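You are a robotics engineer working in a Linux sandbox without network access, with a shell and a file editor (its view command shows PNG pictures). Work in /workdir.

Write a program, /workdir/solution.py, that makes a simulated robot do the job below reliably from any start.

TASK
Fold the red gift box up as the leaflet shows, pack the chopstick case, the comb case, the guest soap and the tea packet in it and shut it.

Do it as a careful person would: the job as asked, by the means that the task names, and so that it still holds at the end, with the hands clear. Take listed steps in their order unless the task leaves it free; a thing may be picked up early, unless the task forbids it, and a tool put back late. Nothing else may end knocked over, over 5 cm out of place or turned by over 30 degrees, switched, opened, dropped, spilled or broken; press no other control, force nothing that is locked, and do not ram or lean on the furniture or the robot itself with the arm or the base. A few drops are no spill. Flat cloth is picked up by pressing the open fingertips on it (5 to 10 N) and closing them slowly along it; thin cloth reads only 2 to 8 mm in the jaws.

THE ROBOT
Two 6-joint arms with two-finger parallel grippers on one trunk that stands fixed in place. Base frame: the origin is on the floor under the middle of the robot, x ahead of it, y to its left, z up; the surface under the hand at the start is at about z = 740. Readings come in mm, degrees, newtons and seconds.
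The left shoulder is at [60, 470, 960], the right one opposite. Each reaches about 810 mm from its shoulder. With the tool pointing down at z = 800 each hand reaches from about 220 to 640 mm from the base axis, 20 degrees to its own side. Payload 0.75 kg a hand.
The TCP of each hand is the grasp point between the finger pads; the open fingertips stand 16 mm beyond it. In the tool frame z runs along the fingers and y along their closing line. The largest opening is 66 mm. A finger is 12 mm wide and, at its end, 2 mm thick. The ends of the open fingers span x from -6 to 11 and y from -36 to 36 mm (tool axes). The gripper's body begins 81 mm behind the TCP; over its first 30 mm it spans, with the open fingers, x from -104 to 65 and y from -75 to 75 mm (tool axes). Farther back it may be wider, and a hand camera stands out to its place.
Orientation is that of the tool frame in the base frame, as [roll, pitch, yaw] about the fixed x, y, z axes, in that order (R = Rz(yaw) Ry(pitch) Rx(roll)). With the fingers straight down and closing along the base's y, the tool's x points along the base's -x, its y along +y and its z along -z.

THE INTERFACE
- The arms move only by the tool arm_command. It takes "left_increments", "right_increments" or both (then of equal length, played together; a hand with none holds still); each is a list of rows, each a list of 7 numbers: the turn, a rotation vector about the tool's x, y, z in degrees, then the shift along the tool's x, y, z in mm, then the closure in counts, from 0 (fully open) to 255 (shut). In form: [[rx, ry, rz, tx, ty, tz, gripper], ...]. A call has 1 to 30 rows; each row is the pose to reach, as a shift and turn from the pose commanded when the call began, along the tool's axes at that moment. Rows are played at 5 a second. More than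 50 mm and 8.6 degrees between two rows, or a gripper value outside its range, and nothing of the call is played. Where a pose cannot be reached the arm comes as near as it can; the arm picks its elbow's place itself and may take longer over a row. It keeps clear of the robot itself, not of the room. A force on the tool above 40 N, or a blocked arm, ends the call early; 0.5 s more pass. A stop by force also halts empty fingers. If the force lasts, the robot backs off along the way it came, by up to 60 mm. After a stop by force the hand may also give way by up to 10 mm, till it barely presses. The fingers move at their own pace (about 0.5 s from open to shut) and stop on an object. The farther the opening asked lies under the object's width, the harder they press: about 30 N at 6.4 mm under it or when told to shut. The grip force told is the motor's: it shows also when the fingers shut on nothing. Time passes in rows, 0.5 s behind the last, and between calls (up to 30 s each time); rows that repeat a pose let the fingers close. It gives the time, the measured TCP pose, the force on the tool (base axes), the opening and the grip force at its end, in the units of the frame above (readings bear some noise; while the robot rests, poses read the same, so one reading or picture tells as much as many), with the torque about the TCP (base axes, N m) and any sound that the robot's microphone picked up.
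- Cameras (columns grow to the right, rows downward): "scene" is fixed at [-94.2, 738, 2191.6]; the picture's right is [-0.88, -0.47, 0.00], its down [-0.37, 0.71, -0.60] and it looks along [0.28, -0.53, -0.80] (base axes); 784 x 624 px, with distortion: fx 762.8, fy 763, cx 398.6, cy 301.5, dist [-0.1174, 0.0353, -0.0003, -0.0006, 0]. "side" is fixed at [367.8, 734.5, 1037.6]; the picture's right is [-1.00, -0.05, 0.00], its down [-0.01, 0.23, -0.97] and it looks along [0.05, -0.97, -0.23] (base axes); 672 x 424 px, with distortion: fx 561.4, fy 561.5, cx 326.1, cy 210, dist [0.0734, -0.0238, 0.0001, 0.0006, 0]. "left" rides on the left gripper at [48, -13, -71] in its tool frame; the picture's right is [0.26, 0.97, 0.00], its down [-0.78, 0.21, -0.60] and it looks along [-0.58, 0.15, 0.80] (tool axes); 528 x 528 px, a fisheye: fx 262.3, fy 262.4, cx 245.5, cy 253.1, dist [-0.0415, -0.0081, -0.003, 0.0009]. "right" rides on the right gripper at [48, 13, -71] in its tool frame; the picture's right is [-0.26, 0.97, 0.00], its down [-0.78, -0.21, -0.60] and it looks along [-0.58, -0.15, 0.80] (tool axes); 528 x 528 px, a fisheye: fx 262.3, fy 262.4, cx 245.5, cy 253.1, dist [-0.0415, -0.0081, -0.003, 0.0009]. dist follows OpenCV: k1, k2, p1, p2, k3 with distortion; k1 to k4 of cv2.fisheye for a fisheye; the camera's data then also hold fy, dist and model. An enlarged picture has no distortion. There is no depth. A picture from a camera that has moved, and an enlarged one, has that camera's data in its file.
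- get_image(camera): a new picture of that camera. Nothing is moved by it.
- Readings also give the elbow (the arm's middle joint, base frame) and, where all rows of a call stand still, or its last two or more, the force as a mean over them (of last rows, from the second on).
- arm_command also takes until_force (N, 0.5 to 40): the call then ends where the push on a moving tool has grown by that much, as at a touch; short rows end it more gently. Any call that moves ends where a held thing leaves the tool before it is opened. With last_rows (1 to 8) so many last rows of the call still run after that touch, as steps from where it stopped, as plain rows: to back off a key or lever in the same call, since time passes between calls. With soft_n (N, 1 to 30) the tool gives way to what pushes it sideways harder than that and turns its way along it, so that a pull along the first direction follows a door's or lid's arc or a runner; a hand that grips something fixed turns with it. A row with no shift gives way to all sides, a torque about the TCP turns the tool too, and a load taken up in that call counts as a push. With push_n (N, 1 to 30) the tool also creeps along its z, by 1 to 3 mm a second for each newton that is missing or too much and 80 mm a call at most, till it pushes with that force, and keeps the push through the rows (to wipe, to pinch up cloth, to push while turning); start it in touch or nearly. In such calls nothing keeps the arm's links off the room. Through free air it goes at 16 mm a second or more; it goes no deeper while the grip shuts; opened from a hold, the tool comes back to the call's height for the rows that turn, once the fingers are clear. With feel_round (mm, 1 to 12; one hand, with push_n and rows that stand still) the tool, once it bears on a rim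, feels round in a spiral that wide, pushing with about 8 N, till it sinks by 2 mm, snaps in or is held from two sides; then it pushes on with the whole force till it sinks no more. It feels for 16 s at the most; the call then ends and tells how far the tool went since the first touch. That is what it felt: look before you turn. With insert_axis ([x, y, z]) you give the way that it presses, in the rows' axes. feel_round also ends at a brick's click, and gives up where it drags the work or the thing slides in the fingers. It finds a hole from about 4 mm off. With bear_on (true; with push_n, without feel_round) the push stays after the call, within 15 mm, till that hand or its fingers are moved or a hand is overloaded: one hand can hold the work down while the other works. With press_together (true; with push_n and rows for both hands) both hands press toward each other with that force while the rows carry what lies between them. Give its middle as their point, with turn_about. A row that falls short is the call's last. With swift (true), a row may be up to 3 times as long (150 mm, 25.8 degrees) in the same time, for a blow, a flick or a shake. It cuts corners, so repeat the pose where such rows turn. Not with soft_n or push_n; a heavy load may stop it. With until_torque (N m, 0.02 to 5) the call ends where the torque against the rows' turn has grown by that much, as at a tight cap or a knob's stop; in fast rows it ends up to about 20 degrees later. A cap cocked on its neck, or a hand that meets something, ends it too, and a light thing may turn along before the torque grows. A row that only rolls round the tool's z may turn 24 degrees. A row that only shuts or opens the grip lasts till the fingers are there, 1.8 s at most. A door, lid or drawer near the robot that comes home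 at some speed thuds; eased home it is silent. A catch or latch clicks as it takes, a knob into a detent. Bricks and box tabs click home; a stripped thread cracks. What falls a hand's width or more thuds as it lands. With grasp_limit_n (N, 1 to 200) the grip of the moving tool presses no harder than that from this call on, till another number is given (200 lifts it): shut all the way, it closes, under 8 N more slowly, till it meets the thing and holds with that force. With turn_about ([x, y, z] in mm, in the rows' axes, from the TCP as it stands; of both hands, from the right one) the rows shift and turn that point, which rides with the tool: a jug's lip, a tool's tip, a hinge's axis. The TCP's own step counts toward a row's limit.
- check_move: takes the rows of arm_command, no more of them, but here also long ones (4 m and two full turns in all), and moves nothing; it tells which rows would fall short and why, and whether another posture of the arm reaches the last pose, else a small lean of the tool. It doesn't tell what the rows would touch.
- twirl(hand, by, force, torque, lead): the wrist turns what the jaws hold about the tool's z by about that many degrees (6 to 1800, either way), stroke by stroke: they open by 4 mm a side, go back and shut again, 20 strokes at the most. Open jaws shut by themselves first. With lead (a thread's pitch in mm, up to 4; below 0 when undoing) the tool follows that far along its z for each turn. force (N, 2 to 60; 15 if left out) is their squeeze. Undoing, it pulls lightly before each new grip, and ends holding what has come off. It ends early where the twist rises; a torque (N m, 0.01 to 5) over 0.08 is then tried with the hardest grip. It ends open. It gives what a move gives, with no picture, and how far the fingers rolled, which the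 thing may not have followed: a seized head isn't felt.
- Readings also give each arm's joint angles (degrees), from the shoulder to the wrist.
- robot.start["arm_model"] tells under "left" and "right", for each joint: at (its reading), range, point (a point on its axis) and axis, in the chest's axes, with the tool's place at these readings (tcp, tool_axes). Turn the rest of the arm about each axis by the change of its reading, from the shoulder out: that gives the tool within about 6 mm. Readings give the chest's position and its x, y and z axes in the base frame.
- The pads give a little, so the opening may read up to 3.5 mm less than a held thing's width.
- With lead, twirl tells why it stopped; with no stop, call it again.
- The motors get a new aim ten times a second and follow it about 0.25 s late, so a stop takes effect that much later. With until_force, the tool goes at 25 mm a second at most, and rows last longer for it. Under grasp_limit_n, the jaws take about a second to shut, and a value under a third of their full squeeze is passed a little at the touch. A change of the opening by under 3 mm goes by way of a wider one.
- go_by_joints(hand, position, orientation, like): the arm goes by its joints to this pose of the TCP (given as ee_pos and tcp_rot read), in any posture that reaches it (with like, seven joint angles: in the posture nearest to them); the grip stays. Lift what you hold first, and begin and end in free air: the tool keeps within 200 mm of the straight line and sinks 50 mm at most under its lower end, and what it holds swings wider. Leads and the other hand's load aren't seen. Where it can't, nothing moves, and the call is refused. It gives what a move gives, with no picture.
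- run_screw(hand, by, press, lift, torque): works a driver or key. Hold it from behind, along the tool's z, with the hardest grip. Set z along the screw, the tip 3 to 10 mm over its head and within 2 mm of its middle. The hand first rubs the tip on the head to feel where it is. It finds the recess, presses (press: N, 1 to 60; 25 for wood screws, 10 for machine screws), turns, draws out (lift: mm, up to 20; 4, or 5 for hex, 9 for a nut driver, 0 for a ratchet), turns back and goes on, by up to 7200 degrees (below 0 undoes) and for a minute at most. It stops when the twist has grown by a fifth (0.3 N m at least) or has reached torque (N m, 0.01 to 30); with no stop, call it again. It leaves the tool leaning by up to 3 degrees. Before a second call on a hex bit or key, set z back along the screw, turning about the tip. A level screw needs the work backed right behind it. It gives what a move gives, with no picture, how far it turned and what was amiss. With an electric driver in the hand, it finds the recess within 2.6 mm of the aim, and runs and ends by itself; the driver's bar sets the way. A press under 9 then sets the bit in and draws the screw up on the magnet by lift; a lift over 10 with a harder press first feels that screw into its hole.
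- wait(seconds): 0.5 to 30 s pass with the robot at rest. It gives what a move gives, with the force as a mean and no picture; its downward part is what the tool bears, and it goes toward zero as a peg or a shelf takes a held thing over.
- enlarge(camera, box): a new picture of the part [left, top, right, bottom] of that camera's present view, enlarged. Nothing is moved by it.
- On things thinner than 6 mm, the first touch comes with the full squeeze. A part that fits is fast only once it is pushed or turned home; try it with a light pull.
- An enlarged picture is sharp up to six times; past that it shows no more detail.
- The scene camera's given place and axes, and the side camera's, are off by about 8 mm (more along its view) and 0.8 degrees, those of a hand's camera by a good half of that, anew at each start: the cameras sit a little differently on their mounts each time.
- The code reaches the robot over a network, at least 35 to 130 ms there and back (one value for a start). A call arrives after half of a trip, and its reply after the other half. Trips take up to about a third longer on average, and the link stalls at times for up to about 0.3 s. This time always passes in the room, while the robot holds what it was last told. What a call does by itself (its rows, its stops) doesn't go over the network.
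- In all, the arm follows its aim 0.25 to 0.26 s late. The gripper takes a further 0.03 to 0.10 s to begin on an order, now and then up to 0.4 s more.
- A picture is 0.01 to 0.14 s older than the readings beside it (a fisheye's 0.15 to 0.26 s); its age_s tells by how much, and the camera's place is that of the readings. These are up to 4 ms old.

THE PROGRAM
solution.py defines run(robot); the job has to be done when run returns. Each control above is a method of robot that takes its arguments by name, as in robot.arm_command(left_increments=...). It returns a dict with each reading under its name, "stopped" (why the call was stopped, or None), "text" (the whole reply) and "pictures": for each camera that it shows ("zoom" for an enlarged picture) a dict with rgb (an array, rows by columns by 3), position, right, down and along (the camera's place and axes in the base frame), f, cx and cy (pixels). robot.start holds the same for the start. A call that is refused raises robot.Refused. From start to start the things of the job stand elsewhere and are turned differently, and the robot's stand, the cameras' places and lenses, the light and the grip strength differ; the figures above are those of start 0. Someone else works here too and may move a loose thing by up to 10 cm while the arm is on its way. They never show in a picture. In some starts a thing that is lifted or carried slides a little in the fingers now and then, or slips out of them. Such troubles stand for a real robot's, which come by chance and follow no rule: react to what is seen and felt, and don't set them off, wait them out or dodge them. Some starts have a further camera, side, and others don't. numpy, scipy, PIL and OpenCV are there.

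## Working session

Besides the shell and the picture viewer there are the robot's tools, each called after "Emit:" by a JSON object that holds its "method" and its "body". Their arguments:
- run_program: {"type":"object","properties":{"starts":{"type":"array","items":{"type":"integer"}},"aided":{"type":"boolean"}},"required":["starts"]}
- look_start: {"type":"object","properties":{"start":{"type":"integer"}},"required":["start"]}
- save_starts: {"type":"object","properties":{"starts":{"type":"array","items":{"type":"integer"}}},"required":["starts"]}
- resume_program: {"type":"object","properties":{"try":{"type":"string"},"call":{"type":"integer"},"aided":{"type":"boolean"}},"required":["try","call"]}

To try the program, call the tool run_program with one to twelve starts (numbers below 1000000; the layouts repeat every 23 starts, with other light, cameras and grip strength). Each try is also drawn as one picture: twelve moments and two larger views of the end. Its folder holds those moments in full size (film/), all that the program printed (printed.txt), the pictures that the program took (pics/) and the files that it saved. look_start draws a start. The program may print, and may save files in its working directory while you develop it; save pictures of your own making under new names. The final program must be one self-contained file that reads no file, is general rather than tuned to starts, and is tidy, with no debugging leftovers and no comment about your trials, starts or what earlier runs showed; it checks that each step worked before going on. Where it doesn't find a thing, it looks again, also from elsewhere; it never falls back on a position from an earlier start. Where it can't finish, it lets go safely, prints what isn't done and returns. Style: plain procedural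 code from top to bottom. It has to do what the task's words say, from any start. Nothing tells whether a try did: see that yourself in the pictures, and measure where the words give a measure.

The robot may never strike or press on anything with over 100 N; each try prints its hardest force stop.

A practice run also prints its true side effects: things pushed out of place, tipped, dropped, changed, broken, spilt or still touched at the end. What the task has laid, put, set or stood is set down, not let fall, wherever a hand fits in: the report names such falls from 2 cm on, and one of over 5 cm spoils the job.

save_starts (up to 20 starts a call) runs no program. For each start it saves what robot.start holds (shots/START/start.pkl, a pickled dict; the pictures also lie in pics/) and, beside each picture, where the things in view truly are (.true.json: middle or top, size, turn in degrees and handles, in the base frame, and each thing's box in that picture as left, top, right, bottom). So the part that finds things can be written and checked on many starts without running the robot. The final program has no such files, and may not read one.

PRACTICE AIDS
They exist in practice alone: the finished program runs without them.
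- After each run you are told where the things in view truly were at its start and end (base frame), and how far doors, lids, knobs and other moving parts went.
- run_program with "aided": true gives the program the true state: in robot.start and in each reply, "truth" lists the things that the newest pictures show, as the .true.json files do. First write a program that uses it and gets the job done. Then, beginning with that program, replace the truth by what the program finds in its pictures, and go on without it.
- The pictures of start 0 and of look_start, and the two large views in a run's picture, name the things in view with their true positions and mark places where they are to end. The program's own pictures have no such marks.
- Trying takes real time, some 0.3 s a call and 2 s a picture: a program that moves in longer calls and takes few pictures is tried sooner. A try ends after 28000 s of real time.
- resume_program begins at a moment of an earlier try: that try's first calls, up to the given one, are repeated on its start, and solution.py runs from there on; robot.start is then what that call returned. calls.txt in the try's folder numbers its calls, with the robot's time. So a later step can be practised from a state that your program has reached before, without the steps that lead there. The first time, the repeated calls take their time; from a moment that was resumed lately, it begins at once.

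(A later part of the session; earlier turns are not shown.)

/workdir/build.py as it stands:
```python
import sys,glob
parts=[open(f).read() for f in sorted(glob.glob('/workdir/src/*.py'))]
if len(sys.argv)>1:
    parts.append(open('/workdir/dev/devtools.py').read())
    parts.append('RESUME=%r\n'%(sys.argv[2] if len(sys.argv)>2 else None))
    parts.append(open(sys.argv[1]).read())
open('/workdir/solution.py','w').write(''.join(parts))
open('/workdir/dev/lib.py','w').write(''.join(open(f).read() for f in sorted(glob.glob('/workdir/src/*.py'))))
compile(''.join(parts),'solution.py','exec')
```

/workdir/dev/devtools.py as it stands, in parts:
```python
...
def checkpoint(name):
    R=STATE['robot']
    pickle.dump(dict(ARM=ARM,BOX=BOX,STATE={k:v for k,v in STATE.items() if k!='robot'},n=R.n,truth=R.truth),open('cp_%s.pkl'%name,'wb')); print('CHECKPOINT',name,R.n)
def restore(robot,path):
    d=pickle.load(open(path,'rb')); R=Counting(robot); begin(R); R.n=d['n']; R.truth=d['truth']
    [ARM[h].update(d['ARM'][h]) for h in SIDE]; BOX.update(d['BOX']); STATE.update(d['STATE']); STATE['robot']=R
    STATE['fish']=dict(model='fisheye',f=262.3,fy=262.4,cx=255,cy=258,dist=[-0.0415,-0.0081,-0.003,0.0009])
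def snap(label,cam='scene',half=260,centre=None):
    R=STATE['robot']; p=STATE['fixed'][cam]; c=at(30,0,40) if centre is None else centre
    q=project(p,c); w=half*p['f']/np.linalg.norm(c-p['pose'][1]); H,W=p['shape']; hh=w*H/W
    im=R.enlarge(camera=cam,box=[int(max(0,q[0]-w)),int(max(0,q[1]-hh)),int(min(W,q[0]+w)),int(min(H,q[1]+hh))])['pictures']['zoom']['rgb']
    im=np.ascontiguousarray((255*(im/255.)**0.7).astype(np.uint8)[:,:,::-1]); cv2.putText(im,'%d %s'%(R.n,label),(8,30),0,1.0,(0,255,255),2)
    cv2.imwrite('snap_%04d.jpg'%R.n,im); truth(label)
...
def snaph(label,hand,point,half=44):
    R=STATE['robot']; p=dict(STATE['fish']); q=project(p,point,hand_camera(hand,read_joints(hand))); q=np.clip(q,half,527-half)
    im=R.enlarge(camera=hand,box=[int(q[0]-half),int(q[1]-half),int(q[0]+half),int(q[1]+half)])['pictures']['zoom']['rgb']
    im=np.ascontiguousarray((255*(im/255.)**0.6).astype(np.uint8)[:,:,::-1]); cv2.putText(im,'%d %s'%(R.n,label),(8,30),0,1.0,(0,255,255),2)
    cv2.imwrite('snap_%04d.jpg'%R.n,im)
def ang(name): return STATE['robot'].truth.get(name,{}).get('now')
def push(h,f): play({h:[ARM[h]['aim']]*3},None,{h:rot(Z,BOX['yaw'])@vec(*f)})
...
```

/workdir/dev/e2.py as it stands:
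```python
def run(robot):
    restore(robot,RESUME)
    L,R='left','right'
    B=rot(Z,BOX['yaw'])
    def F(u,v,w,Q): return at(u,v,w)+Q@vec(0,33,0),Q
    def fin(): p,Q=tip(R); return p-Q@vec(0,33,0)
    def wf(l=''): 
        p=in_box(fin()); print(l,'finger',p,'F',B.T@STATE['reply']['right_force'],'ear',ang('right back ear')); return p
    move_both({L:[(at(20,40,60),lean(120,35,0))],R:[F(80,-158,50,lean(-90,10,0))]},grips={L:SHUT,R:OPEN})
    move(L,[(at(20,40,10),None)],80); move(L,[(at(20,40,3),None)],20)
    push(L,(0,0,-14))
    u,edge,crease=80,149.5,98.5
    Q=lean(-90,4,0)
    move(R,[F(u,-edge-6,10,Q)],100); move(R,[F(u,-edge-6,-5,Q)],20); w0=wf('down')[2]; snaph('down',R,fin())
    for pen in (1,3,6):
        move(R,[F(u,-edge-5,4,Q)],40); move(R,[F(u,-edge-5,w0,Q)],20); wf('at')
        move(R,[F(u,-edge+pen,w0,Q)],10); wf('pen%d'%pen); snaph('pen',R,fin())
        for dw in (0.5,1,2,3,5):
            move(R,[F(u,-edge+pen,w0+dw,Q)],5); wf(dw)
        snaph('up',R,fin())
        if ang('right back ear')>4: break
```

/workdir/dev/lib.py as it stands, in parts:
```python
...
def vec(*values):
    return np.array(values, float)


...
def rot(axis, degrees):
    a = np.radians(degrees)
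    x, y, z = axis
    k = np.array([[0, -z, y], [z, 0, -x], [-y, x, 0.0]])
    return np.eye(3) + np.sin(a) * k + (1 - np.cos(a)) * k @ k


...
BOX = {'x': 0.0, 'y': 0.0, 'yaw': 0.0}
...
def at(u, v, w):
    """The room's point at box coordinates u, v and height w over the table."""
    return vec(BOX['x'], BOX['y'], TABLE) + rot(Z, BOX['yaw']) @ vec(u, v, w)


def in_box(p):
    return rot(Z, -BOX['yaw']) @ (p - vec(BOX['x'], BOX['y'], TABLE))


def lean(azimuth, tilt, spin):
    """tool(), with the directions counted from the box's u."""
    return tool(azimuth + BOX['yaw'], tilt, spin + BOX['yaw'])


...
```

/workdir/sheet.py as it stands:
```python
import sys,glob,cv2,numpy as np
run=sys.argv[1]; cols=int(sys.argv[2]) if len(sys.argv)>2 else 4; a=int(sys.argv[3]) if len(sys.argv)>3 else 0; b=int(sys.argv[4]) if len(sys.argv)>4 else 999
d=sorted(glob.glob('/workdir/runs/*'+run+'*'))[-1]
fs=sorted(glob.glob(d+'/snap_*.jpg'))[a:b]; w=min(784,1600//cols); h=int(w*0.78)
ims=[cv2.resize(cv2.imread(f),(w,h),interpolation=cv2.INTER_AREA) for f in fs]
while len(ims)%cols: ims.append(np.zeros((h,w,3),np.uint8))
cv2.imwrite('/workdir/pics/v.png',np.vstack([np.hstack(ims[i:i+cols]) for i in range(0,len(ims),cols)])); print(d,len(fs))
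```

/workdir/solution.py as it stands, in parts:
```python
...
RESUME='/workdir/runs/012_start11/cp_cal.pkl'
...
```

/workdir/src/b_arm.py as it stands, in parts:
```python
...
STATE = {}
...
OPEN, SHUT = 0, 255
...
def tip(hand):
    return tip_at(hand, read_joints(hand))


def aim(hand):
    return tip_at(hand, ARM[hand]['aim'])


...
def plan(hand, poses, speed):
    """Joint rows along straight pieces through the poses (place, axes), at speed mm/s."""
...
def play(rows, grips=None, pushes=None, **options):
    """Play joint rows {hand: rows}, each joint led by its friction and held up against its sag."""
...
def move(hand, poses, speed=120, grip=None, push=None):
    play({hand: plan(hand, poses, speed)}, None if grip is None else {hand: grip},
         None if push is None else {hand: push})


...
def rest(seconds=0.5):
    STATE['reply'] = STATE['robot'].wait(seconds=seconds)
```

Emit:
{"method": "resume_program", "body": {"try": "012_start11", "call": 52, "aided": true}}

```text
start 11: the program ran to its end; ended at 97 s after 27 calls; force stops 0; side effects: gift box is still touched; gift box right back ear is still touched; picture: runs/015_start11/film.png
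truly, at the start (base frame, mm): red gift box middle [340.0, -68.0, 741.0], turned -114.0 degrees; chopstick case middle [393.0, 214.0, 748.0], turned -62.0 degrees; red gift box inside top [344.0, -70.0, 742.0], turned -114.0 degrees; comb case middle [331.0, -492.0, 748.0], turned -78.0 degrees; guest soap middle [554.0, 142.0, 749.0], turned 100.0 degrees; tea packet middle [572.0, -325.0, 749.0], turned 171.0 degrees; red gift box right lid wing middle [449.0, -241.0, 741.0], turned to 0.0 degrees (shut 90.0, open 0.0); red gift box right back ear middle [366.0, -214.0, 741.0], turned to 0.0 degrees (shut 90.0, open 0.0); red gift box right inner wall middle [263.0, -242.0, 741.0], turned to 0.0 degrees (shut 90.0, open 0.0); red gift box right wall top middle [276.0, -215.0, 741.0], turned to 0.0 degrees (shut 90.0, open 0.0); red gift box lid middle [494.0, -136.0, 741.0], turned to -0.0 degrees (shut 90.0, open 0.0); red gift box right outer wall middle [288.0, -186.0, 741.0], turned to 0.0 degrees (shut 90.0, open 0.0); red gift box tuck flap middle [567.0, -168.0, 741.0], turned to -0.0 degrees (shut 90.0, open 0.0); red gift box back wall middle [418.0, -102.0, 741.0], turned to -0.0 degrees (shut 90.0, open 0.0); red gift box left front ear middle [314.0, 78.0, 741.0], turned to -0.0 degrees (shut 90.0, open 0.0); red gift box front wall middle [263.0, -34.0, 741.0], turned to 0.0 degrees (shut 90.0, open 0.0)
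truly, at the end (base frame, mm): red gift box middle [342.0, -69.0, 741.0], turned -114.0 degrees; chopstick case middle [393.0, 214.0, 748.0], turned -62.0 degrees; red gift box inside top [345.0, -70.0, 742.0], turned -114.0 degrees; comb case middle [331.0, -492.0, 748.0], turned -78.0 degrees; guest soap middle [554.0, 142.0, 749.0], turned 100.0 degrees; tea packet middle [572.0, -325.0, 749.0], turned 171.0 degrees; red gift box right back ear middle [369.0, -215.0, 743.0], turned to 5.2 degrees (shut 90.0, open 0.0); red gift box back wall middle [419.0, -103.0, 741.0], turned to 0.0 degrees (shut 90.0, open 0.0); red gift box left outer wall middle [393.0, 50.0, 741.0], turned to 0.0 degrees (shut 90.0, open 0.0); red gift box right lid wing middle [452.0, -241.0, 741.0], turned to -0.0 degrees (shut 90.0, open 0.0); red gift box right outer wall middle [290.0, -188.0, 741.0], turned to 0.0 degrees (shut 90.0, open 0.0); red gift box right wall top middle [278.0, -216.0, 741.0], turned to -0.0 degrees (shut 90.0, open 0.0); red gift box left back ear middle [467.0, 11.0, 741.0], turned to 0.0 degrees (shut 90.0, open 0.0); red gift box front wall middle [264.0, -35.0, 741.0], turned to 0.0 degrees (shut 90.0, open 0.0); red gift box right inner wall middle [265.0, -244.0, 741.0], turned to -0.0 degrees (shut 90.0, open 0.0); red gift box left wall top middle [406.0, 78.0, 741.0], turned to -0.0 degrees (shut 90.0, open 0.0)
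truly, parts that move: red gift box right lid wing turns from 90 (shut) to 0 (open) degrees: 0 at the start, 0 to 0 on the way, -0 at the end; red gift box right back ear turns from 90 (shut) to 0 (open) degrees: 0 at the start, 0 to 5.2 on the way, 5.2 at the end; red gift box right inner wall turns from 90 (shut) to 0 (open) degrees: 0 at the start, 0 to 0 on the way, -0 at the end; red gift box right wall top turns from 90 (shut) to 0 (open) degrees: 0 at the start, 0 to 0 on the way, -0 at the end; red gift box lid turns from 90 (shut) to 0 (open) degrees: -0 at the start, -0 to -0 on the way, -0 at the end; red gift box right outer wall turns from 90 (shut) to 0 (open) degrees: 0 at the start, 0 to 0 on the way, 0 at the end; red gift box tuck flap turns from 90 (shut) to 0 (open) degrees: -0 at the start, -0 to -0 on the way, -0 at the end; red gift box back wall turns from 90 (shut) to 0 (open) degrees: -0 at the start, -0 to -0 on the way, 0 at the end
down finger [  81.  -153.1   -3.4] F [-0.4 -0.7  8.9] ear 0.0
at finger [  79.9 -155.1   -3.3] F [-2.1 -5.3  5. ] ear 0.0
pen1 finger [  80.7 -153.1   -3. ] F [ -4.3 -11.8   8.2] ear 0.0
0.5 finger [  80.6 -150.6   -2.3] F [ 0.5 -0.8 -5.8] ear 0.0
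1 finger [  80.8 -150.5   -1.8] F [-0.1 -2.1 -6.3] ear 0.5
2 finger [  80.8 -150.6   -1.8] F [ 0.6 -3.2 -6.1] ear 0.8
3 finger [  80.9 -150.6   -0.6] F [ 1.9 -1.5 -6.7] ear 1.8
5 finger [  81.2 -148.4    3. ] F [ 0.6  0.2 -6.9] ear 1.3
at finger [  79.  -155.4   -3.4] F [-2.2 -4.2  5.5] ear 1.3
pen3 finger [  79.9 -152.9   -3.1] F [-3.9 -9.1  3.1] ear 1.3
0.5 finger [  81.  -150.4   -3.1] F [-0.1 -2.7 -3.8] ear 1.3
1 finger [  81.9 -149.8   -2.7] F [ 2.3  2.7 -5. ] ear 1.4
2 finger [  82.  -149.7   -2.3] F [ 2.1  0.8 -6.3] ear 1.8
3 finger [  82.2 -149.7   -1.3] F [ 1.7  0.5 -6.2] ear 3.0
5 finger [  82.3 -149.5    0.5] F [ 1.8 -0.1 -7.4] ear 5.1
```

```bash
cd /workdir && python3 sheet.py $(ls runs | tail -1) 4
```

```text
/workdir/runs/015_start11 5
```

View /workdir/pics/v.png

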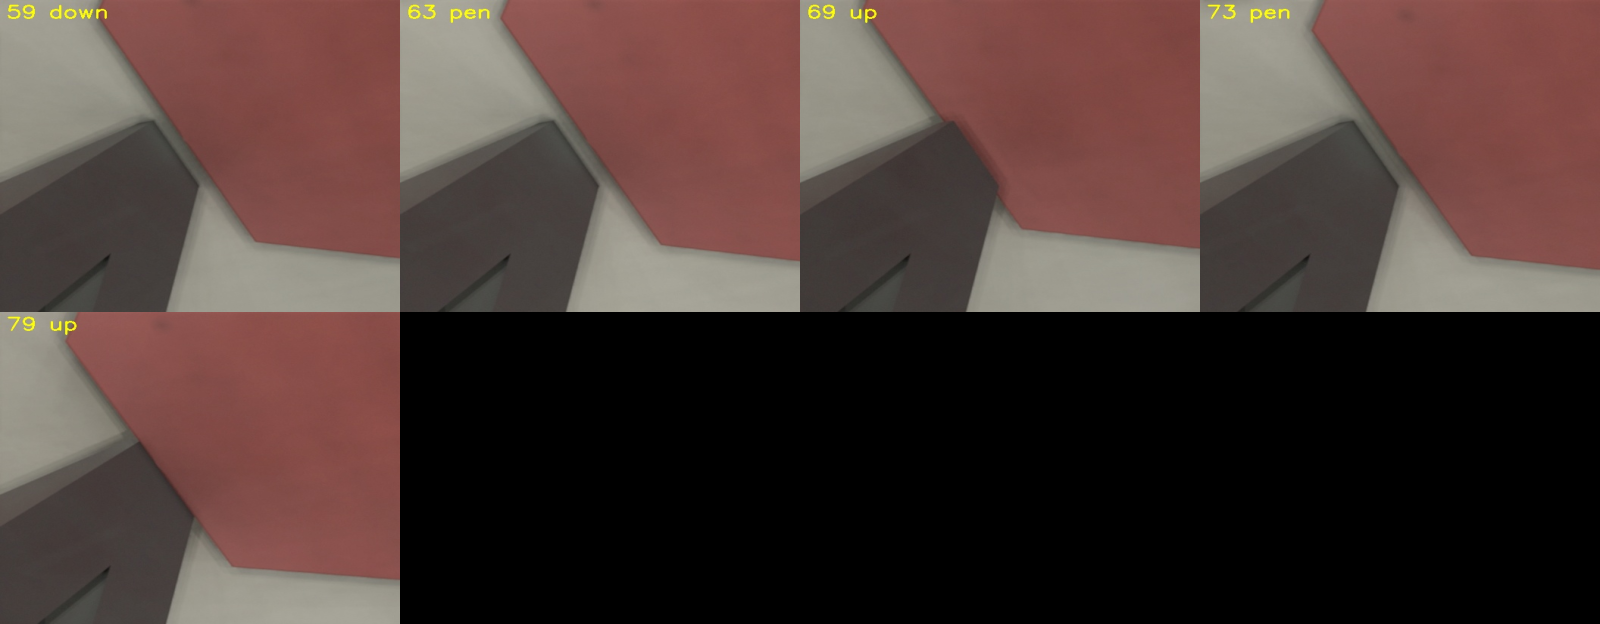

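```bash
cd /workdir && cat >> dev/e2.py <<'E'
    checkpoint('ear5')
    def arc(a0,a1,r=48):
        return [F(u,-crease-r*np.cos(np.radians(a)),w0+0.7+r*np.sin(np.radians(a))-(0 if a<8 else min(8,(a-8)*0.5)),Q) for a in np.linspace(a0,a1,6)]
    for top in (20,45,70,90):
        a=ang('right back ear')
        move(R,arc(a,top,48 if a<15 else 45),20); wf('at %d'%top)
        p=in_box(fin())
        move(R,[F(u,-edge-6,max(2,p[2]-12),Q)],30); wf('free'); rest(3); wf('later')
    snap('90')
    # overfold with the shut fingers
    for v in (-85,-70,-58,-50):
        move(R,[(at(u,-135,70),lean(-90,20,0))],80,grip=SHUT)
        move(R,[(at(u,-135,30),None),(at(u,-100,30),None),(at(u,v-10,28 if v<-60 else 15),None)],30); print('over',v,ang('right back ear')); snap('over')
        move(R,[(at(u,v-15,70),None)],30); print(' free',ang('right back ear')); rest(3); print(' later',ang('right back ear'))
    rest(20); print(' later',ang('right back ear'))
E
python3 build.py dev/e2.py /workdir/runs/012_start11/cp_cal.pkl
```

```text
(no output)
```

Emit:
{"method": "resume_program", "body": {"try": "012_start11", "call": 52, "aided": true}}

```text
start 11: the program ran to its end; ended at 190 s after 51 calls; force stops 0; side effects: gift box is still touched; picture: runs/016_start11/film.png
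truly, at the start (base frame, mm): red gift box middle [340.0, -68.0, 741.0], turned -114.0 degrees; chopstick case middle [393.0, 214.0, 748.0], turned -62.0 degrees; red gift box inside top [344.0, -70.0, 742.0], turned -114.0 degrees; comb case middle [331.0, -492.0, 748.0], turned -78.0 degrees; guest soap middle [554.0, 142.0, 749.0], turned 100.0 degrees; tea packet middle [572.0, -325.0, 749.0], turned 171.0 degrees; red gift box right lid wing middle [449.0, -241.0, 741.0], turned to 0.0 degrees (shut 90.0, open 0.0); red gift box right back ear middle [366.0, -214.0, 741.0], turned to 0.0 degrees (shut 90.0, open 0.0); red gift box right inner wall middle [263.0, -242.0, 741.0], turned to 0.0 degrees (shut 90.0, open 0.0); red gift box right wall top middle [276.0, -215.0, 741.0], turned to 0.0 degrees (shut 90.0, open 0.0); red gift box lid middle [494.0, -136.0, 741.0], turned to -0.0 degrees (shut 90.0, open 0.0); red gift box right outer wall middle [288.0, -186.0, 741.0], turned to 0.0 degrees (shut 90.0, open 0.0); red gift box tuck flap middle [567.0, -168.0, 741.0], turned to -0.0 degrees (shut 90.0, open 0.0); red gift box back wall middle [418.0, -102.0, 741.0], turned to -0.0 degrees (shut 90.0, open 0.0); red gift box left front ear middle [314.0, 78.0, 741.0], turned to -0.0 degrees (shut 90.0, open 0.0); red gift box front wall middle [263.0, -34.0, 741.0], turned to 0.0 degrees (shut 90.0, open 0.0)
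truly, at the end (base frame, mm): red gift box middle [341.0, -69.0, 741.0], turned -114.0 degrees; chopstick case middle [393.0, 214.0, 748.0], turned -62.0 degrees; red gift box inside top [345.0, -71.0, 742.0], turned -114.0 degrees; comb case middle [331.0, -492.0, 748.0], turned -78.0 degrees; guest soap middle [554.0, 142.0, 749.0], turned 100.0 degrees; tea packet middle [572.0, -325.0, 749.0], turned 171.0 degrees; red gift box back wall middle [419.0, -104.0, 741.0], turned to 0.0 degrees (shut 90.0, open 0.0); red gift box left outer wall middle [394.0, 49.0, 741.0], turned to 0.0 degrees (shut 90.0, open 0.0); red gift box left back ear middle [467.0, 10.0, 741.0], turned to 0.0 degrees (shut 90.0, open 0.0); red gift box right back ear middle [368.0, -215.0, 741.0], turned to 0.0 degrees (shut 90.0, open 0.0); red gift box front wall middle [264.0, -36.0, 741.0], turned to 0.0 degrees (shut 90.0, open 0.0); red gift box left wall top middle [406.0, 77.0, 741.0], turned to -0.0 degrees (shut 90.0, open 0.0); red gift box left front ear middle [315.0, 77.0, 741.0], turned to 0.0 degrees (shut 90.0, open 0.0); red gift box right lid wing middle [451.0, -242.0, 741.0], turned to -0.0 degrees (shut 90.0, open 0.0); red gift box right outer wall middle [289.0, -188.0, 741.0], turned to 0.0 degrees (shut 90.0, open 0.0); red gift box lid middle [495.0, -137.0, 741.0], turned to -0.0 degrees (shut 90.0, open 0.0)
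truly, parts that move: red gift box right lid wing turns from 90 (shut) to 0 (open) degrees: 0 at the start, 0 to 0 on the way, -0 at the end; red gift box right back ear turns from 90 (shut) to 0 (open) degrees: 0 at the start, 0 to 10.3 on the way, 0 at the end; red gift box right inner wall turns from 90 (shut) to 0 (open) degrees: 0 at the start, 0 to 0 on the way, -0 at the end; red gift box right wall top turns from 90 (shut) to 0 (open) degrees: 0 at the start, 0 to 0 on the way, -0 at the end; red gift box lid turns from 90 (shut) to 0 (open) degrees: -0 at the start, -0 to -0 on the way, -0 at the end; red gift box right outer wall turns from 90 (shut) to 0 (open) degrees: 0 at the start, 0 to 0 on the way, 0 at the end; red gift box tuck flap turns from 90 (shut) to 0 (open) degrees: -0 at the start, -0 to -0 on the way, -0 at the end; red gift box back wall turns from 90 (shut) to 0 (open) degrees: -0 at the start, -0 to -0 on the way, 0 at the end
down finger [  80.1 -155.2   -3.3] F [-2.3 -6.5  9.5] ear 0.0
at finger [  80.4 -153.9   -2. ] F [-0.6 -3.   3.7] ear 0.0
pen1 finger [  80.3 -150.6   -3.4] F [-2.5 -8.3  5.1] ear 0.0
0.5 finger [  80.5 -150.4   -2.7] F [ 1.5  1.3 -5.1] ear 0.4
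1 finger [  80.6 -150.4   -2.7] F [ 0.3 -1.4 -6.5] ear 0.6
2 finger [  80.9 -150.3   -1.8] F [ 1.  -0.9 -7.6] ear 1.3
3 finger [  80.9 -150.4   -0.6] F [ 0.9  0.1 -6.3] ear 2.7
5 finger [  80.9 -150.     2. ] F [ 0.9 -0.5 -6.4] ear 5.6
CHECKPOINT ear5 69
at 20 finger [  81.4 -149.3    6.5] F [-0.1 -3.7 -7.4] ear 10.3
free finger [  79.7 -154.1    2.4] F [ 3.7  7.6 -4.4] ear 0.0
later finger [  79.7 -154.4    2.7] F [ 3.4  7.  -5.5] ear 0.0
at 45 finger [  80.8 -132.1   23.8] F [ 0.4 -0.2 -7. ] ear 0.0
free finger [  79.9 -154.1   12.2] F [ 3.3  8.4 -4.6] ear 0.0
later finger [  79.9 -154.2   12.4] F [ 2.9  6.5 -4. ] ear 0.0
at 70 finger [  80.1 -115.4   34. ] F [-3.6 -7.7  1.4] ear 0.0
free finger [  79.3 -154.    22.4] F [ 3.6  7.2 -4.2] ear 0.0
later finger [  79.  -154.5   22.7] F [ 3.2  6.7 -4.2] ear 0.0
at 90 finger [ 81.3 -99.   37.6] F [-2.7 -7.8  0.6] ear 0.0
free finger [  80.1 -154.1   25.9] F [ 3.7  7.6 -3.7] ear 0.0
later finger [  80.  -154.5   25.9] F [ 2.2  6.7 -3.5] ear 0.0
[82 124s] 90 | ([341.0, -69.0, 741.0], -24.0, 0) 
over -85 0.0
[85 128s] over | ([341.0, -69.0, 741.0], -24.0, 0) 
 free 0.0
 later 0.0
over -70 0.0
[90 139s] over | ([341.0, -69.0, 741.0], -24.0, 0) 
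 free 0.0
 later 0.0
over -58 0.0
[95 151s] over | ([341.0, -69.0, 741.0], -24.0, 0) 
 free 0.0
 later 0.0
over -50 0.0
[100 163s] over | ([341.0, -69.0, 741.0], -24.0, 0) 
 free 0.0
 later 0.0
 later 0.0
```

```bash
cd /workdir && sed -n 14,32p $(ls -d runs/* | tail -1)/printed.txt; python3 sheet.py $(ls runs | tail -1) 4 5
```

```text
free finger [  79.9 -154.1   12.2] F [ 3.3  8.4 -4.6] ear 0.0
later finger [  79.9 -154.2   12.4] F [ 2.9  6.5 -4. ] ear 0.0
at 70 finger [  80.1 -115.4   34. ] F [-3.6 -7.7  1.4] ear 0.0
free finger [  79.3 -154.    22.4] F [ 3.6  7.2 -4.2] ear 0.0
later finger [  79.  -154.5   22.7] F [ 3.2  6.7 -4.2] ear 0.0
at 90 finger [ 81.3 -99.   37.6] F [-2.7 -7.8  0.6] ear 0.0
free finger [  80.1 -154.1   25.9] F [ 3.7  7.6 -3.7] ear 0.0
later finger [  80.  -154.5   25.9] F [ 2.2  6.7 -3.5] ear 0.0
[82 124s] 90 | ([341.0, -69.0, 741.0], -24.0, 0) 
over -85 0.0
[85 128s] over | ([341.0, -69.0, 741.0], -24.0, 0) 
 free 0.0
 later 0.0
over -70 0.0
[90 139s] over | ([341.0, -69.0, 741.0], -24.0, 0) 
 free 0.0
 later 0.0
over -58 0.0
[95 151s] over | ([341.0, -69.0, 741.0], -24.0, 0) 
/workdir/runs/016_start11 3
```

View /workdir/pics/v.png

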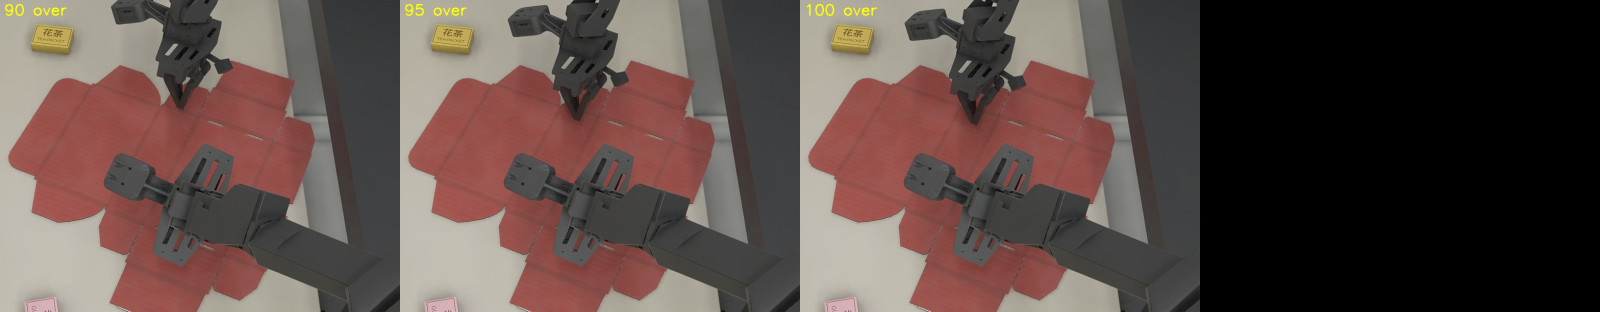

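```bash
cd /workdir && cat > dev/e3.py <<'E'
def run(robot):
    restore(robot,RESUME)
    L,R='left','right'
    B=rot(Z,BOX['yaw'])
    def F(u,v,w,Q): return at(u,v,w)+Q@vec(0,33,0),Q
    def fin(): p,Q=tip(R); return p-Q@vec(0,33,0)
    def wf(l=''): 
        p=in_box(fin()); print(l,p,'ear',ang('right back ear')); return p
    u,edge,crease=80,149.5,98.5; w0=-3.3
    Q=lean(-90,4,0)
    def P(a,r=48.5): return F(u,-crease-r*np.cos(np.radians(a)),w0+r*np.sin(np.radians(a)),Q)
    move(R,[P(a) for a in (8,12,16,20,25,30,35,40,45)],15); p=wf('45')
    move(R,[F(u,-edge-6,p[2]-10,Q)],10); wf('free'); rest(3); wf('later')
    a=ang('right back ear')
    move(R,[F(u,-edge-6,w0+1,Q),F(u,-edge+8,w0+1,Q),F(u,-edge+20,20,Q),F(u,-105,30,Q),F(u,-99,30,Q)],20); wf('90')
    move(R,[F(u,-edge-6,30,Q)],20); wf('free'); rest(3); wf('later')
    snap('90')
    for v in (-85,-70,-58,-50):
        move(R,[(at(u,-135,80),lean(-90,20,0))],80,grip=SHUT)
        move(R,[(at(u,-150,30),None),(at(u,-145,5),None),(at(u,-120,15),None),(at(u,-100,30),None),(at(u,v-10,28 if v<-60 else 12),None)],30); print('over',v,ang('right back ear')); snap('over')
        move(R,[(at(u,v-35,60),None),(at(u,v-35,80),None)],30); print(' free',ang('right back ear')); rest(3); print(' later',ang('right back ear'))
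    rest(20); print(' later',ang('right back ear'))
E
python3 build.py dev/e3.py /workdir/runs/016_start11/cp_ear5.pkl
```

```text
(no output)
```

Emit:
{"method": "resume_program", "body": {"try": "016_start11", "call": 69, "aided": true}}

```text
start 11: the program ran to its end; ended at 186 s after 28 calls; force stops 0; side effects: gift box is still touched; picture: runs/017_start11/film.png
truly, at the start (base frame, mm): red gift box middle [340.0, -68.0, 741.0], turned -114.0 degrees; chopstick case middle [393.0, 214.0, 748.0], turned -62.0 degrees; red gift box inside top [344.0, -70.0, 742.0], turned -114.0 degrees; comb case middle [331.0, -492.0, 748.0], turned -78.0 degrees; guest soap middle [554.0, 142.0, 749.0], turned 100.0 degrees; tea packet middle [572.0, -325.0, 749.0], turned 171.0 degrees; red gift box right lid wing middle [449.0, -241.0, 741.0], turned to 0.0 degrees (shut 90.0, open 0.0); red gift box right back ear middle [366.0, -214.0, 741.0], turned to 0.0 degrees (shut 90.0, open 0.0); red gift box right inner wall middle [263.0, -242.0, 741.0], turned to 0.0 degrees (shut 90.0, open 0.0); red gift box right wall top middle [276.0, -215.0, 741.0], turned to 0.0 degrees (shut 90.0, open 0.0); red gift box lid middle [494.0, -136.0, 741.0], turned to -0.0 degrees (shut 90.0, open 0.0); red gift box right outer wall middle [288.0, -186.0, 741.0], turned to 0.0 degrees (shut 90.0, open 0.0); red gift box tuck flap middle [567.0, -168.0, 741.0], turned to -0.0 degrees (shut 90.0, open 0.0); red gift box back wall middle [418.0, -102.0, 741.0], turned to -0.0 degrees (shut 90.0, open 0.0); red gift box left front ear middle [314.0, 78.0, 741.0], turned to -0.0 degrees (shut 90.0, open 0.0); red gift box front wall middle [263.0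, -34.0, 741.0], turned to 0.0 degrees (shut 90.0, open 0.0)
truly, at the end (base frame, mm): red gift box middle [343.0, -69.0, 741.0], turned -113.0 degrees; chopstick case middle [393.0, 214.0, 748.0], turned -62.0 degrees; red gift box inside top [347.0, -71.0, 742.0], turned -113.0 degrees; comb case middle [331.0, -492.0, 748.0], turned -78.0 degrees; guest soap middle [554.0, 142.0, 749.0], turned 100.0 degrees; tea packet middle [572.0, -325.0, 749.0], turned 171.0 degrees; red gift box back wall middle [421.0, -102.0, 741.0], turned to 0.0 degrees (shut 90.0, open 0.0); red gift box left outer wall middle [393.0, 50.0, 741.0], turned to 0.0 degrees (shut 90.0, open 0.0); red gift box left back ear middle [467.0, 12.0, 741.0], turned to 0.0 degrees (shut 90.0, open 0.0); red gift box right back ear middle [372.0, -215.0, 741.0], turned to 0.4 degrees (shut 90.0, open 0.0); red gift box front wall middle [266.0, -37.0, 741.0], turned to 0.0 degrees (shut 90.0, open 0.0); red gift box left wall top middle [405.0, 79.0, 741.0], turned to -0.0 degrees (shut 90.0, open 0.0); red gift box left front ear middle [314.0, 76.0, 741.0], turned to 0.0 degrees (shut 90.0, open 0.0); red gift box right outer wall middle [293.0, -189.0, 741.0], turned to 0.1 degrees (shut 90.0, open 0.0); red gift box right lid wing middle [456.0, -240.0, 741.0], turned to 0.0 degrees (shut 90.0, open 0.0); red gift box left inner wall middle [417.0, 107.0, 741.0], turned to -0.0 degrees (shut 90.0, open 0.0)
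truly, parts that move: red gift box right lid wing turns from 90 (shut) to 0 (open) degrees: 0 at the start, 0 to 0 on the way, 0 at the end; red gift box right back ear turns from 90 (shut) to 0 (open) degrees: 0 at the start, 0 to 5.7 on the way, 0.4 at the end; red gift box right inner wall turns from 90 (shut) to 0 (open) degrees: 0 at the start, 0 to 0 on the way, -0 at the end; red gift box right wall top turns from 90 (shut) to 0 (open) degrees: 0 at the start, 0 to 0 on the way, -0 at the end; red gift box lid turns from 90 (shut) to 0 (open) degrees: -0 at the start, -0.1 to -0 on the way, -0.1 at the end; red gift box right outer wall turns from 90 (shut) to 0 (open) degrees: 0 at the start, 0 to 0.1 on the way, 0.1 at the end; red gift box tuck flap turns from 90 (shut) to 0 (open) degrees: -0 at the start, -0 to -0 on the way, -0 at the end; red gift box back wall turns from 90 (shut) to 0 (open) degrees: -0 at the start, -0 to 0.1 on the way, 0 at the end
45 [  80.8 -132.6   31.6] ear 0.0
free [  79.6 -154.1   22.2] ear 0.0
later [  79.7 -154.2   22.5] ear 0.0
90 [ 81.  -99.3  30.2] ear 0.5
free [  79.4 -154.1   30.4] ear 0.5
later [  79.1 -154.9   30.6] ear 0.5
[76 111s] 90 | ([343.0, -69.0, 741.0], -23.0, 0) 
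over -85 0.4
[79 118s] over | ([343.0, -69.0, 741.0], -23.0, 0) 
 free 0.4
 later 0.4
over -70 0.4
[84 130s] over | ([343.0, -69.0, 741.0], -23.0, 0) 
 free 0.4
 later 0.4
over -58 0.4
[89 144s] over | ([343.0, -69.0, 741.0], -23.0, 0) 
 free 0.4
 later 0.4
over -50 0.4
[94 158s] over | ([343.0, -69.0, 741.0], -23.0, 0) 
 free 0.4
 later 0.4
 later 0.4
```

```bash
cd /workdir && cat > dev/e3.py <<'E'
def run(robot):
    restore(robot,RESUME)
    L,R='left','right'
    B=rot(Z,BOX['yaw'])
    def F(u,v,w,Q): return at(u,v,w)+Q@vec(0,33,0),Q
    def fin(): p,Q=tip(R); return p-Q@vec(0,33,0)
    def wf(l=''): 
        p=in_box(fin()); print(l,p[1:],ang('right back ear'),end='; '); return p
    u,edge,crease=80,149.5,98.5; w0=-3.3
    Q=lean(-90,4,0)
    def P(a,r=48.5): return F(u,-crease-r*np.cos(np.radians(a)),w0+r*np.sin(np.radians(a)),Q)
    for a in range(8,50,3):
        move(R,[P(a)],15); wf(a)
        if ang('right back ear')<3: break
    print()
    for tilt,pen in ((25,3),(15,3),(35,3)):
        if ang('right back ear')>20: break
        # first stroke
        Q=lean(-90,4,0)
        move(R,[F(u,-edge-6,10,Q),F(u,-edge-3,4,Q)],40); move(R,[F(u,-edge-3,w0,Q)],20); wf('at')
        move(R,[F(u,-edge+3,w0,Q)],10); wf('pen')
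        move(R,[F(u,-edge+3,w0+3.5,Q)],5); wf('up')
        move(R,[F(u,-edge-5,w0+3.5,Q)],5); wf('out')
        Q=lean(-90,tilt,0)
        move(R,[F(u,-edge-3,4,Q)],40); move(R,[F(u,-edge-3,w0,Q)],20); wf('at')
        move(R,[F(u,-edge+pen,w0,Q)],10); wf('pen'); snaph('pen',R,fin())
        for a in (1,3,6,10,15,20,30,45):
            move(R,[P(a,51-pen)],10); wf(a)
            if ang('right back ear')<a-10: break
        print()
    checkpoint('up')
E
python3 build.py dev/e3.py /workdir/runs/016_start11/cp_ear5.pkl
```

```text
(no output)
```

Emit:
{"method": "resume_program", "body": {"try": "016_start11", "call": 69, "aided": true}}

```text
start 11: the program ran to its end; ended at 141 s after 47 calls; force stops 0; side effects: gift box is still touched; picture: runs/018_start11/film.png
truly, at the start (base frame, mm): red gift box middle [340.0, -68.0, 741.0], turned -114.0 degrees; chopstick case middle [393.0, 214.0, 748.0], turned -62.0 degrees; red gift box inside top [344.0, -70.0, 742.0], turned -114.0 degrees; comb case middle [331.0, -492.0, 748.0], turned -78.0 degrees; guest soap middle [554.0, 142.0, 749.0], turned 100.0 degrees; tea packet middle [572.0, -325.0, 749.0], turned 171.0 degrees; red gift box right lid wing middle [449.0, -241.0, 741.0], turned to 0.0 degrees (shut 90.0, open 0.0); red gift box right back ear middle [366.0, -214.0, 741.0], turned to 0.0 degrees (shut 90.0, open 0.0); red gift box right inner wall middle [263.0, -242.0, 741.0], turned to 0.0 degrees (shut 90.0, open 0.0); red gift box right wall top middle [276.0, -215.0, 741.0], turned to 0.0 degrees (shut 90.0, open 0.0); red gift box lid middle [494.0, -136.0, 741.0], turned to -0.0 degrees (shut 90.0, open 0.0); red gift box right outer wall middle [288.0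, -186.0, 741.0], turned to 0.0 degrees (shut 90.0, open 0.0); red gift box tuck flap middle [567.0, -168.0, 741.0], turned to -0.0 degrees (shut 90.0, open 0.0); red gift box back wall middle [418.0, -102.0, 741.0], turned to -0.0 degrees (shut 90.0, open 0.0); red gift box left front ear middle [314.0, 78.0, 741.0], turned to -0.0 degrees (shut 90.0, open 0.0); red gift box front wall middle [263.0, -34.0, 741.0], turned to 0.0 degrees (shut 90.0, open 0.0)
truly, at the end (base frame, mm): red gift box middle [343.0, -69.0, 741.0], turned -113.0 degrees; chopstick case middle [393.0, 214.0, 748.0], turned -62.0 degrees; red gift box inside top [346.0, -71.0, 742.0], turned -113.0 degrees; comb case middle [331.0, -492.0, 748.0], turned -78.0 degrees; guest soap middle [554.0, 142.0, 749.0], turned 100.0 degrees; tea packet middle [572.0, -325.0, 749.0], turned 171.0 degrees; red gift box right back ear middle [371.0, -215.0, 741.0], turned to 1.0 degrees (shut 90.0, open 0.0); red gift box back wall middle [420.0, -102.0, 741.0], turned to 0.0 degrees (shut 90.0, open 0.0); red gift box left outer wall middle [393.0, 50.0, 741.0], turned to 0.0 degrees (shut 90.0, open 0.0); red gift box right outer wall middle [292.0, -188.0, 741.0], turned to 0.1 degrees (shut 90.0, open 0.0); red gift box right wall top middle [280.0, -217.0, 741.0], turned to -0.0 degrees (shut 90.0, open 0.0); red gift box right lid wing middle [454.0, -240.0, 741.0], turned to -0.0 degrees (shut 90.0, open 0.0); red gift box left back ear middle [467.0, 12.0, 741.0], turned to 0.0 degrees (shut 90.0, open 0.0); red gift box right inner wall middle [268.0, -245.0, 741.0], turned to -0.0 degrees (shut 90.0, open 0.0); red gift box front wall middle [265.0, -36.0, 741.0], turned to 0.0 degrees (shut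 90.0, open 0.0); red gift box left wall top middle [405.0, 78.0, 741.0], turned to -0.0 degrees (shut 90.0, open 0.0)
truly, parts that move: red gift box right lid wing turns from 90 (shut) to 0 (open) degrees: 0 at the start, 0 to 0 on the way, -0 at the end; red gift box right back ear turns from 90 (shut) to 0 (open) degrees: 0 at the start, 0 to 13.2 on the way, 1 at the end; red gift box right inner wall turns from 90 (shut) to 0 (open) degrees: 0 at the start, 0 to 0 on the way, -0 at the end; red gift box right wall top turns from 90 (shut) to 0 (open) degrees: 0 at the start, 0 to 0 on the way, -0 at the end; red gift box lid turns from 90 (shut) to 0 (open) degrees: -0 at the start, -0 to -0 on the way, -0 at the end; red gift box right outer wall turns from 90 (shut) to 0 (open) degrees: 0 at the start, 0 to 0.2 on the way, 0.1 at the end; red gift box tuck flap turns from 90 (shut) to 0 (open) degrees: -0 at the start, -0 to -0 on the way, -0 at the end; red gift box back wall turns from 90 (shut) to 0 (open) degrees: -0 at the start, -0 to -0 on the way, 0 at the end
8 [-150.2    2.8] 6.4; 11 [-149.8    4.9] 8.8; 14 [-149.5    7.1] 11.4; 17 [-149.1   10.1] 13.2; 20 [-144.5   13.6] 0.0; 
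at [-151.3   -3.3] 0.0; pen [-151.1   -3.2] 0.0; up [-150.1   -0.9] 2.1; out [-153.1    0.6] 1.3; at [-151.3   -2.4] 1.3; pen [-151.    -2.4] 1.3; 1 [-148.    -0.8] -0.0; 3 [-145.9   -0.3] 0.0; 6 [-145.9    2.1] 0.0; 10 [-145.5    6. ] 0.0; 15 [-144.6    9.7] 0.0; 
at [-151.4   -3. ] 0.0; pen [-150.4   -3.2] 0.0; up [-149.    -1.3] 1.6; out [-152.8    1.1] 1.3; at [-152.3   -3.1] 1.3; pen [-151.5   -2.8] 1.3; 1 [-148.8   -1.6] 1.4; 3 [-148.7   -1.4] 1.6; 6 [-148.9    0.3] 3.8; 10 [-148.5    3.8] 7.6; 15 [-144.8   10.1] 0.0; 
at [-152.    -3.2] 0.0; pen [-151.    -3.4] 0.0; up [-148.8   -1. ] 1.6; out [-152.9    0.9] 1.3; at [-152.6   -2.2] 1.3; pen [-152.4   -2.3] 1.3; 1 [-148.4   -1.2] 1.3; 3 [-148.4   -1.1] 1.3; 6 [-147.2    1.4] 1.0; 10 [-145.2    5.6] 1.0; 15 [-144.4   10.3] 1.0; 
CHECKPOINT up 116
```

```bash
cd /workdir && cat > dev/e3.py <<'E'
def run(robot):
    restore(robot,RESUME)
    L,R='left','right'
    B=rot(Z,BOX['yaw'])
    def F(u,v,w,Q): return at(u,v,w)+Q@vec(0,33,0),Q
    def fin(): p,Q=tip(R); return p-Q@vec(0,33,0)
    def wf(l=''): 
        p=in_box(fin()); print(l,p[1:],ang('right back ear'),(B.T@STATE['reply']['right_force'])[1:],end='; '); return p
    u,edge,crease=80,149.5,98.5; w0=-3.3
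    Q=lean(-90,4,0)
    def P(a,r=48.5): return F(u,-crease-r*np.cos(np.radians(a)),w0+r*np.sin(np.radians(a)),Q)
    for a,r in ((7,47),(9,45),(12,43),(15,43),(18,43),(22,43),(26,43),(30,43),(35,43),(40,43),(50,43),(60,43),(70,43),(80,43),(90,43)):
        move(R,[P(a,r)],15); wf(a)
        if ang('right back ear')<3: break
    print()
    checkpoint('up')
    move(R,[F(u,-edge-6,35,Q)],20); wf('free'); rest(3); wf('later')
    checkpoint('free')
E
python3 build.py dev/e3.py /workdir/runs/016_start11/cp_ear5.pkl
```

```text
(no output)
```

Emit:
{"method": "resume_program", "body": {"try": "016_start11", "call": 69, "aided": true}}

```text
start 11: the program ran to its end; ended at 98 s after 6 calls; force stops 0; side effects: gift box is still touched; picture: runs/019_start11/film.png
truly, at the start (base frame, mm): red gift box middle [340.0, -68.0, 741.0], turned -114.0 degrees; chopstick case middle [393.0, 214.0, 748.0], turned -62.0 degrees; red gift box inside top [344.0, -70.0, 742.0], turned -114.0 degrees; comb case middle [331.0, -492.0, 748.0], turned -78.0 degrees; guest soap middle [554.0, 142.0, 749.0], turned 100.0 degrees; tea packet middle [572.0, -325.0, 749.0], turned 171.0 degrees; red gift box right lid wing middle [449.0, -241.0, 741.0], turned to 0.0 degrees (shut 90.0, open 0.0); red gift box right back ear middle [366.0, -214.0, 741.0], turned to 0.0 degrees (shut 90.0, open 0.0); red gift box right inner wall middle [263.0, -242.0, 741.0], turned to 0.0 degrees (shut 90.0, open 0.0); red gift box right wall top middle [276.0, -215.0, 741.0], turned to 0.0 degrees (shut 90.0, open 0.0); red gift box lid middle [494.0, -136.0, 741.0], turned to -0.0 degrees (shut 90.0, open 0.0); red gift box right outer wall middle [288.0, -186.0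, 741.0], turned to 0.0 degrees (shut 90.0, open 0.0); red gift box tuck flap middle [567.0, -168.0, 741.0], turned to -0.0 degrees (shut 90.0, open 0.0); red gift box back wall middle [418.0, -102.0, 741.0], turned to -0.0 degrees (shut 90.0, open 0.0); red gift box left front ear middle [314.0, 78.0, 741.0], turned to -0.0 degrees (shut 90.0, open 0.0); red gift box front wall middle [263.0, -34.0, 741.0], turned to 0.0 degrees (shut 90.0, open 0.0)
truly, at the end (base frame, mm): red gift box middle [342.0, -69.0, 741.0], turned -113.0 degrees; chopstick case middle [393.0, 214.0, 748.0], turned -62.0 degrees; red gift box inside top [346.0, -70.0, 742.0], turned -113.0 degrees; comb case middle [331.0, -492.0, 748.0], turned -78.0 degrees; guest soap middle [554.0, 142.0, 749.0], turned 100.0 degrees; tea packet middle [572.0, -325.0, 749.0], turned 171.0 degrees; red gift box right back ear middle [369.0, -215.0, 741.0], turned to 0.4 degrees (shut 90.0, open 0.0); red gift box back wall middle [420.0, -102.0, 741.0], turned to 0.0 degrees (shut 90.0, open 0.0); red gift box left outer wall middle [393.0, 50.0, 741.0], turned to 0.0 degrees (shut 90.0, open 0.0); red gift box right outer wall middle [291.0, -188.0, 741.0], turned to 0.1 degrees (shut 90.0, open 0.0); red gift box left back ear middle [467.0, 11.0, 741.0], turned to 0.0 degrees (shut 90.0, open 0.0); red gift box right lid wing middle [453.0, -240.0, 741.0], turned to 0.0 degrees (shut 90.0, open 0.0); red gift box right wall top middle [278.0, -216.0, 741.0], turned to -0.0 degrees (shut 90.0, open 0.0); red gift box front wall middle [265.0, -36.0, 741.0], turned to 0.0 degrees (shut 90.0, open 0.0); red gift box left wall top middle [405.0, 78.0, 741.0], turned to -0.0 degrees (shut 90.0, open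 0.0); red gift box right inner wall middle [266.0, -244.0, 741.0], turned to -0.0 degrees (shut 90.0, open 0.0)
truly, parts that move: red gift box right lid wing turns from 90 (shut) to 0 (open) degrees: 0 at the start, 0 to 0 on the way, 0 at the end; red gift box right back ear turns from 90 (shut) to 0 (open) degrees: 0 at the start, 0 to 6 on the way, 0.4 at the end; red gift box right inner wall turns from 90 (shut) to 0 (open) degrees: 0 at the start, 0 to 0 on the way, -0 at the end; red gift box right wall top turns from 90 (shut) to 0 (open) degrees: 0 at the start, 0 to 0 on the way, -0 at the end; red gift box lid turns from 90 (shut) to 0 (open) degrees: -0 at the start, -0 to -0 on the way, -0 at the end; red gift box right outer wall turns from 90 (shut) to 0 (open) degrees: 0 at the start, 0 to 0.1 on the way, 0.1 at the end; red gift box tuck flap turns from 90 (shut) to 0 (open) degrees: -0 at the start, -0 to -0 on the way, -0 at the end; red gift box back wall turns from 90 (shut) to 0 (open) degrees: -0 at the start, -0 to -0 on the way, 0 at the end
7 [-149.9    1.2] 4.8 [-10.8   2.5]; 9 [-149.5    1.5] 5.0 [-11.3   2.2]; 12 [-148.7    3.7] 6.0 [-12.9   2.6]; 15 [-140.     8.5] 0.4 [ 0.7 -5.9]; 
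CHECKPOINT up 73
free [-154.6   35.2] 0.4 [ 7.7 -5.9]; later [-155.5   35.8] 0.4 [ 5.3 -5.5]; CHECKPOINT free 75
```

```bash
cd /workdir && cat > dev/e3.py <<'E'
def run(robot):
    restore(robot,RESUME)
    L,R='left','right'
    B=rot(Z,BOX['yaw'])
    def F(u,v,w,Q): return at(u,v,w)+Q@vec(0,33,0),Q
    def fin(): p,Q=tip(R); return p-Q@vec(0,33,0)
    def wf(l=''): 
        p=in_box(fin()); print(l,p[1:],ang('right back ear'),end='; '); return p
    u,edge,crease=80,149.5,98.5; w0=-3.3
    Q=lean(-90,4,0)
    def P(a,r=48.5): return F(u,-crease-r*np.cos(np.radians(a)),w0+r*np.sin(np.radians(a)),Q)
    move(R,[F(u,-edge+1,w0+3,Q)],5); wf('back')
    move(R,[F(u,-edge-5,w0+3.5,Q)],5); wf('out')
    move(R,[F(u,-edge-3,w0-1.5,Q)],20); p0=wf('at')
    push(L,(0,0,-6)); a0=aim(L)[0]; t0=tip(L)[0]; 
    for k in range(1,9):
        move(L,[(a0+B@vec(0,-1.5*k,0),None)],10); d=B.T@(tip(L)[0]-t0); print(k,d,end=' '); p=wf(); print()
        if d[1]<p0[1]+150.4-0.3 : break
    snaph('drag',R,fin())
    BOX['x'],BOX['y']=(vec(BOX['x'],BOX['y'],0)+B@vec(d[0],d[1],0))[:2]
    play({L:plan(L,[(tip(L)[0]+vec(0,0,-0.3),None)],10)},None,{L:vec(0,0,-14)})
    move(R,[F(u,-edge+3,w0,Q)],10); wf('pen')
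    for a in (2,4,7,10,14,18,22,26,30,35,40,50,60,70,80,90):
        move(R,[P(a,48)],15); wf(a)
        if ang('right back ear')<a-15: break
    print()
    checkpoint('up')
    move(R,[F(u,-edge-6,35,Q)],20); wf('free'); rest(3); wf('later')
    checkpoint('free')
E
python3 build.py dev/e3.py /workdir/runs/016_start11/cp_ear5.pkl
```

```text
(no output)
```

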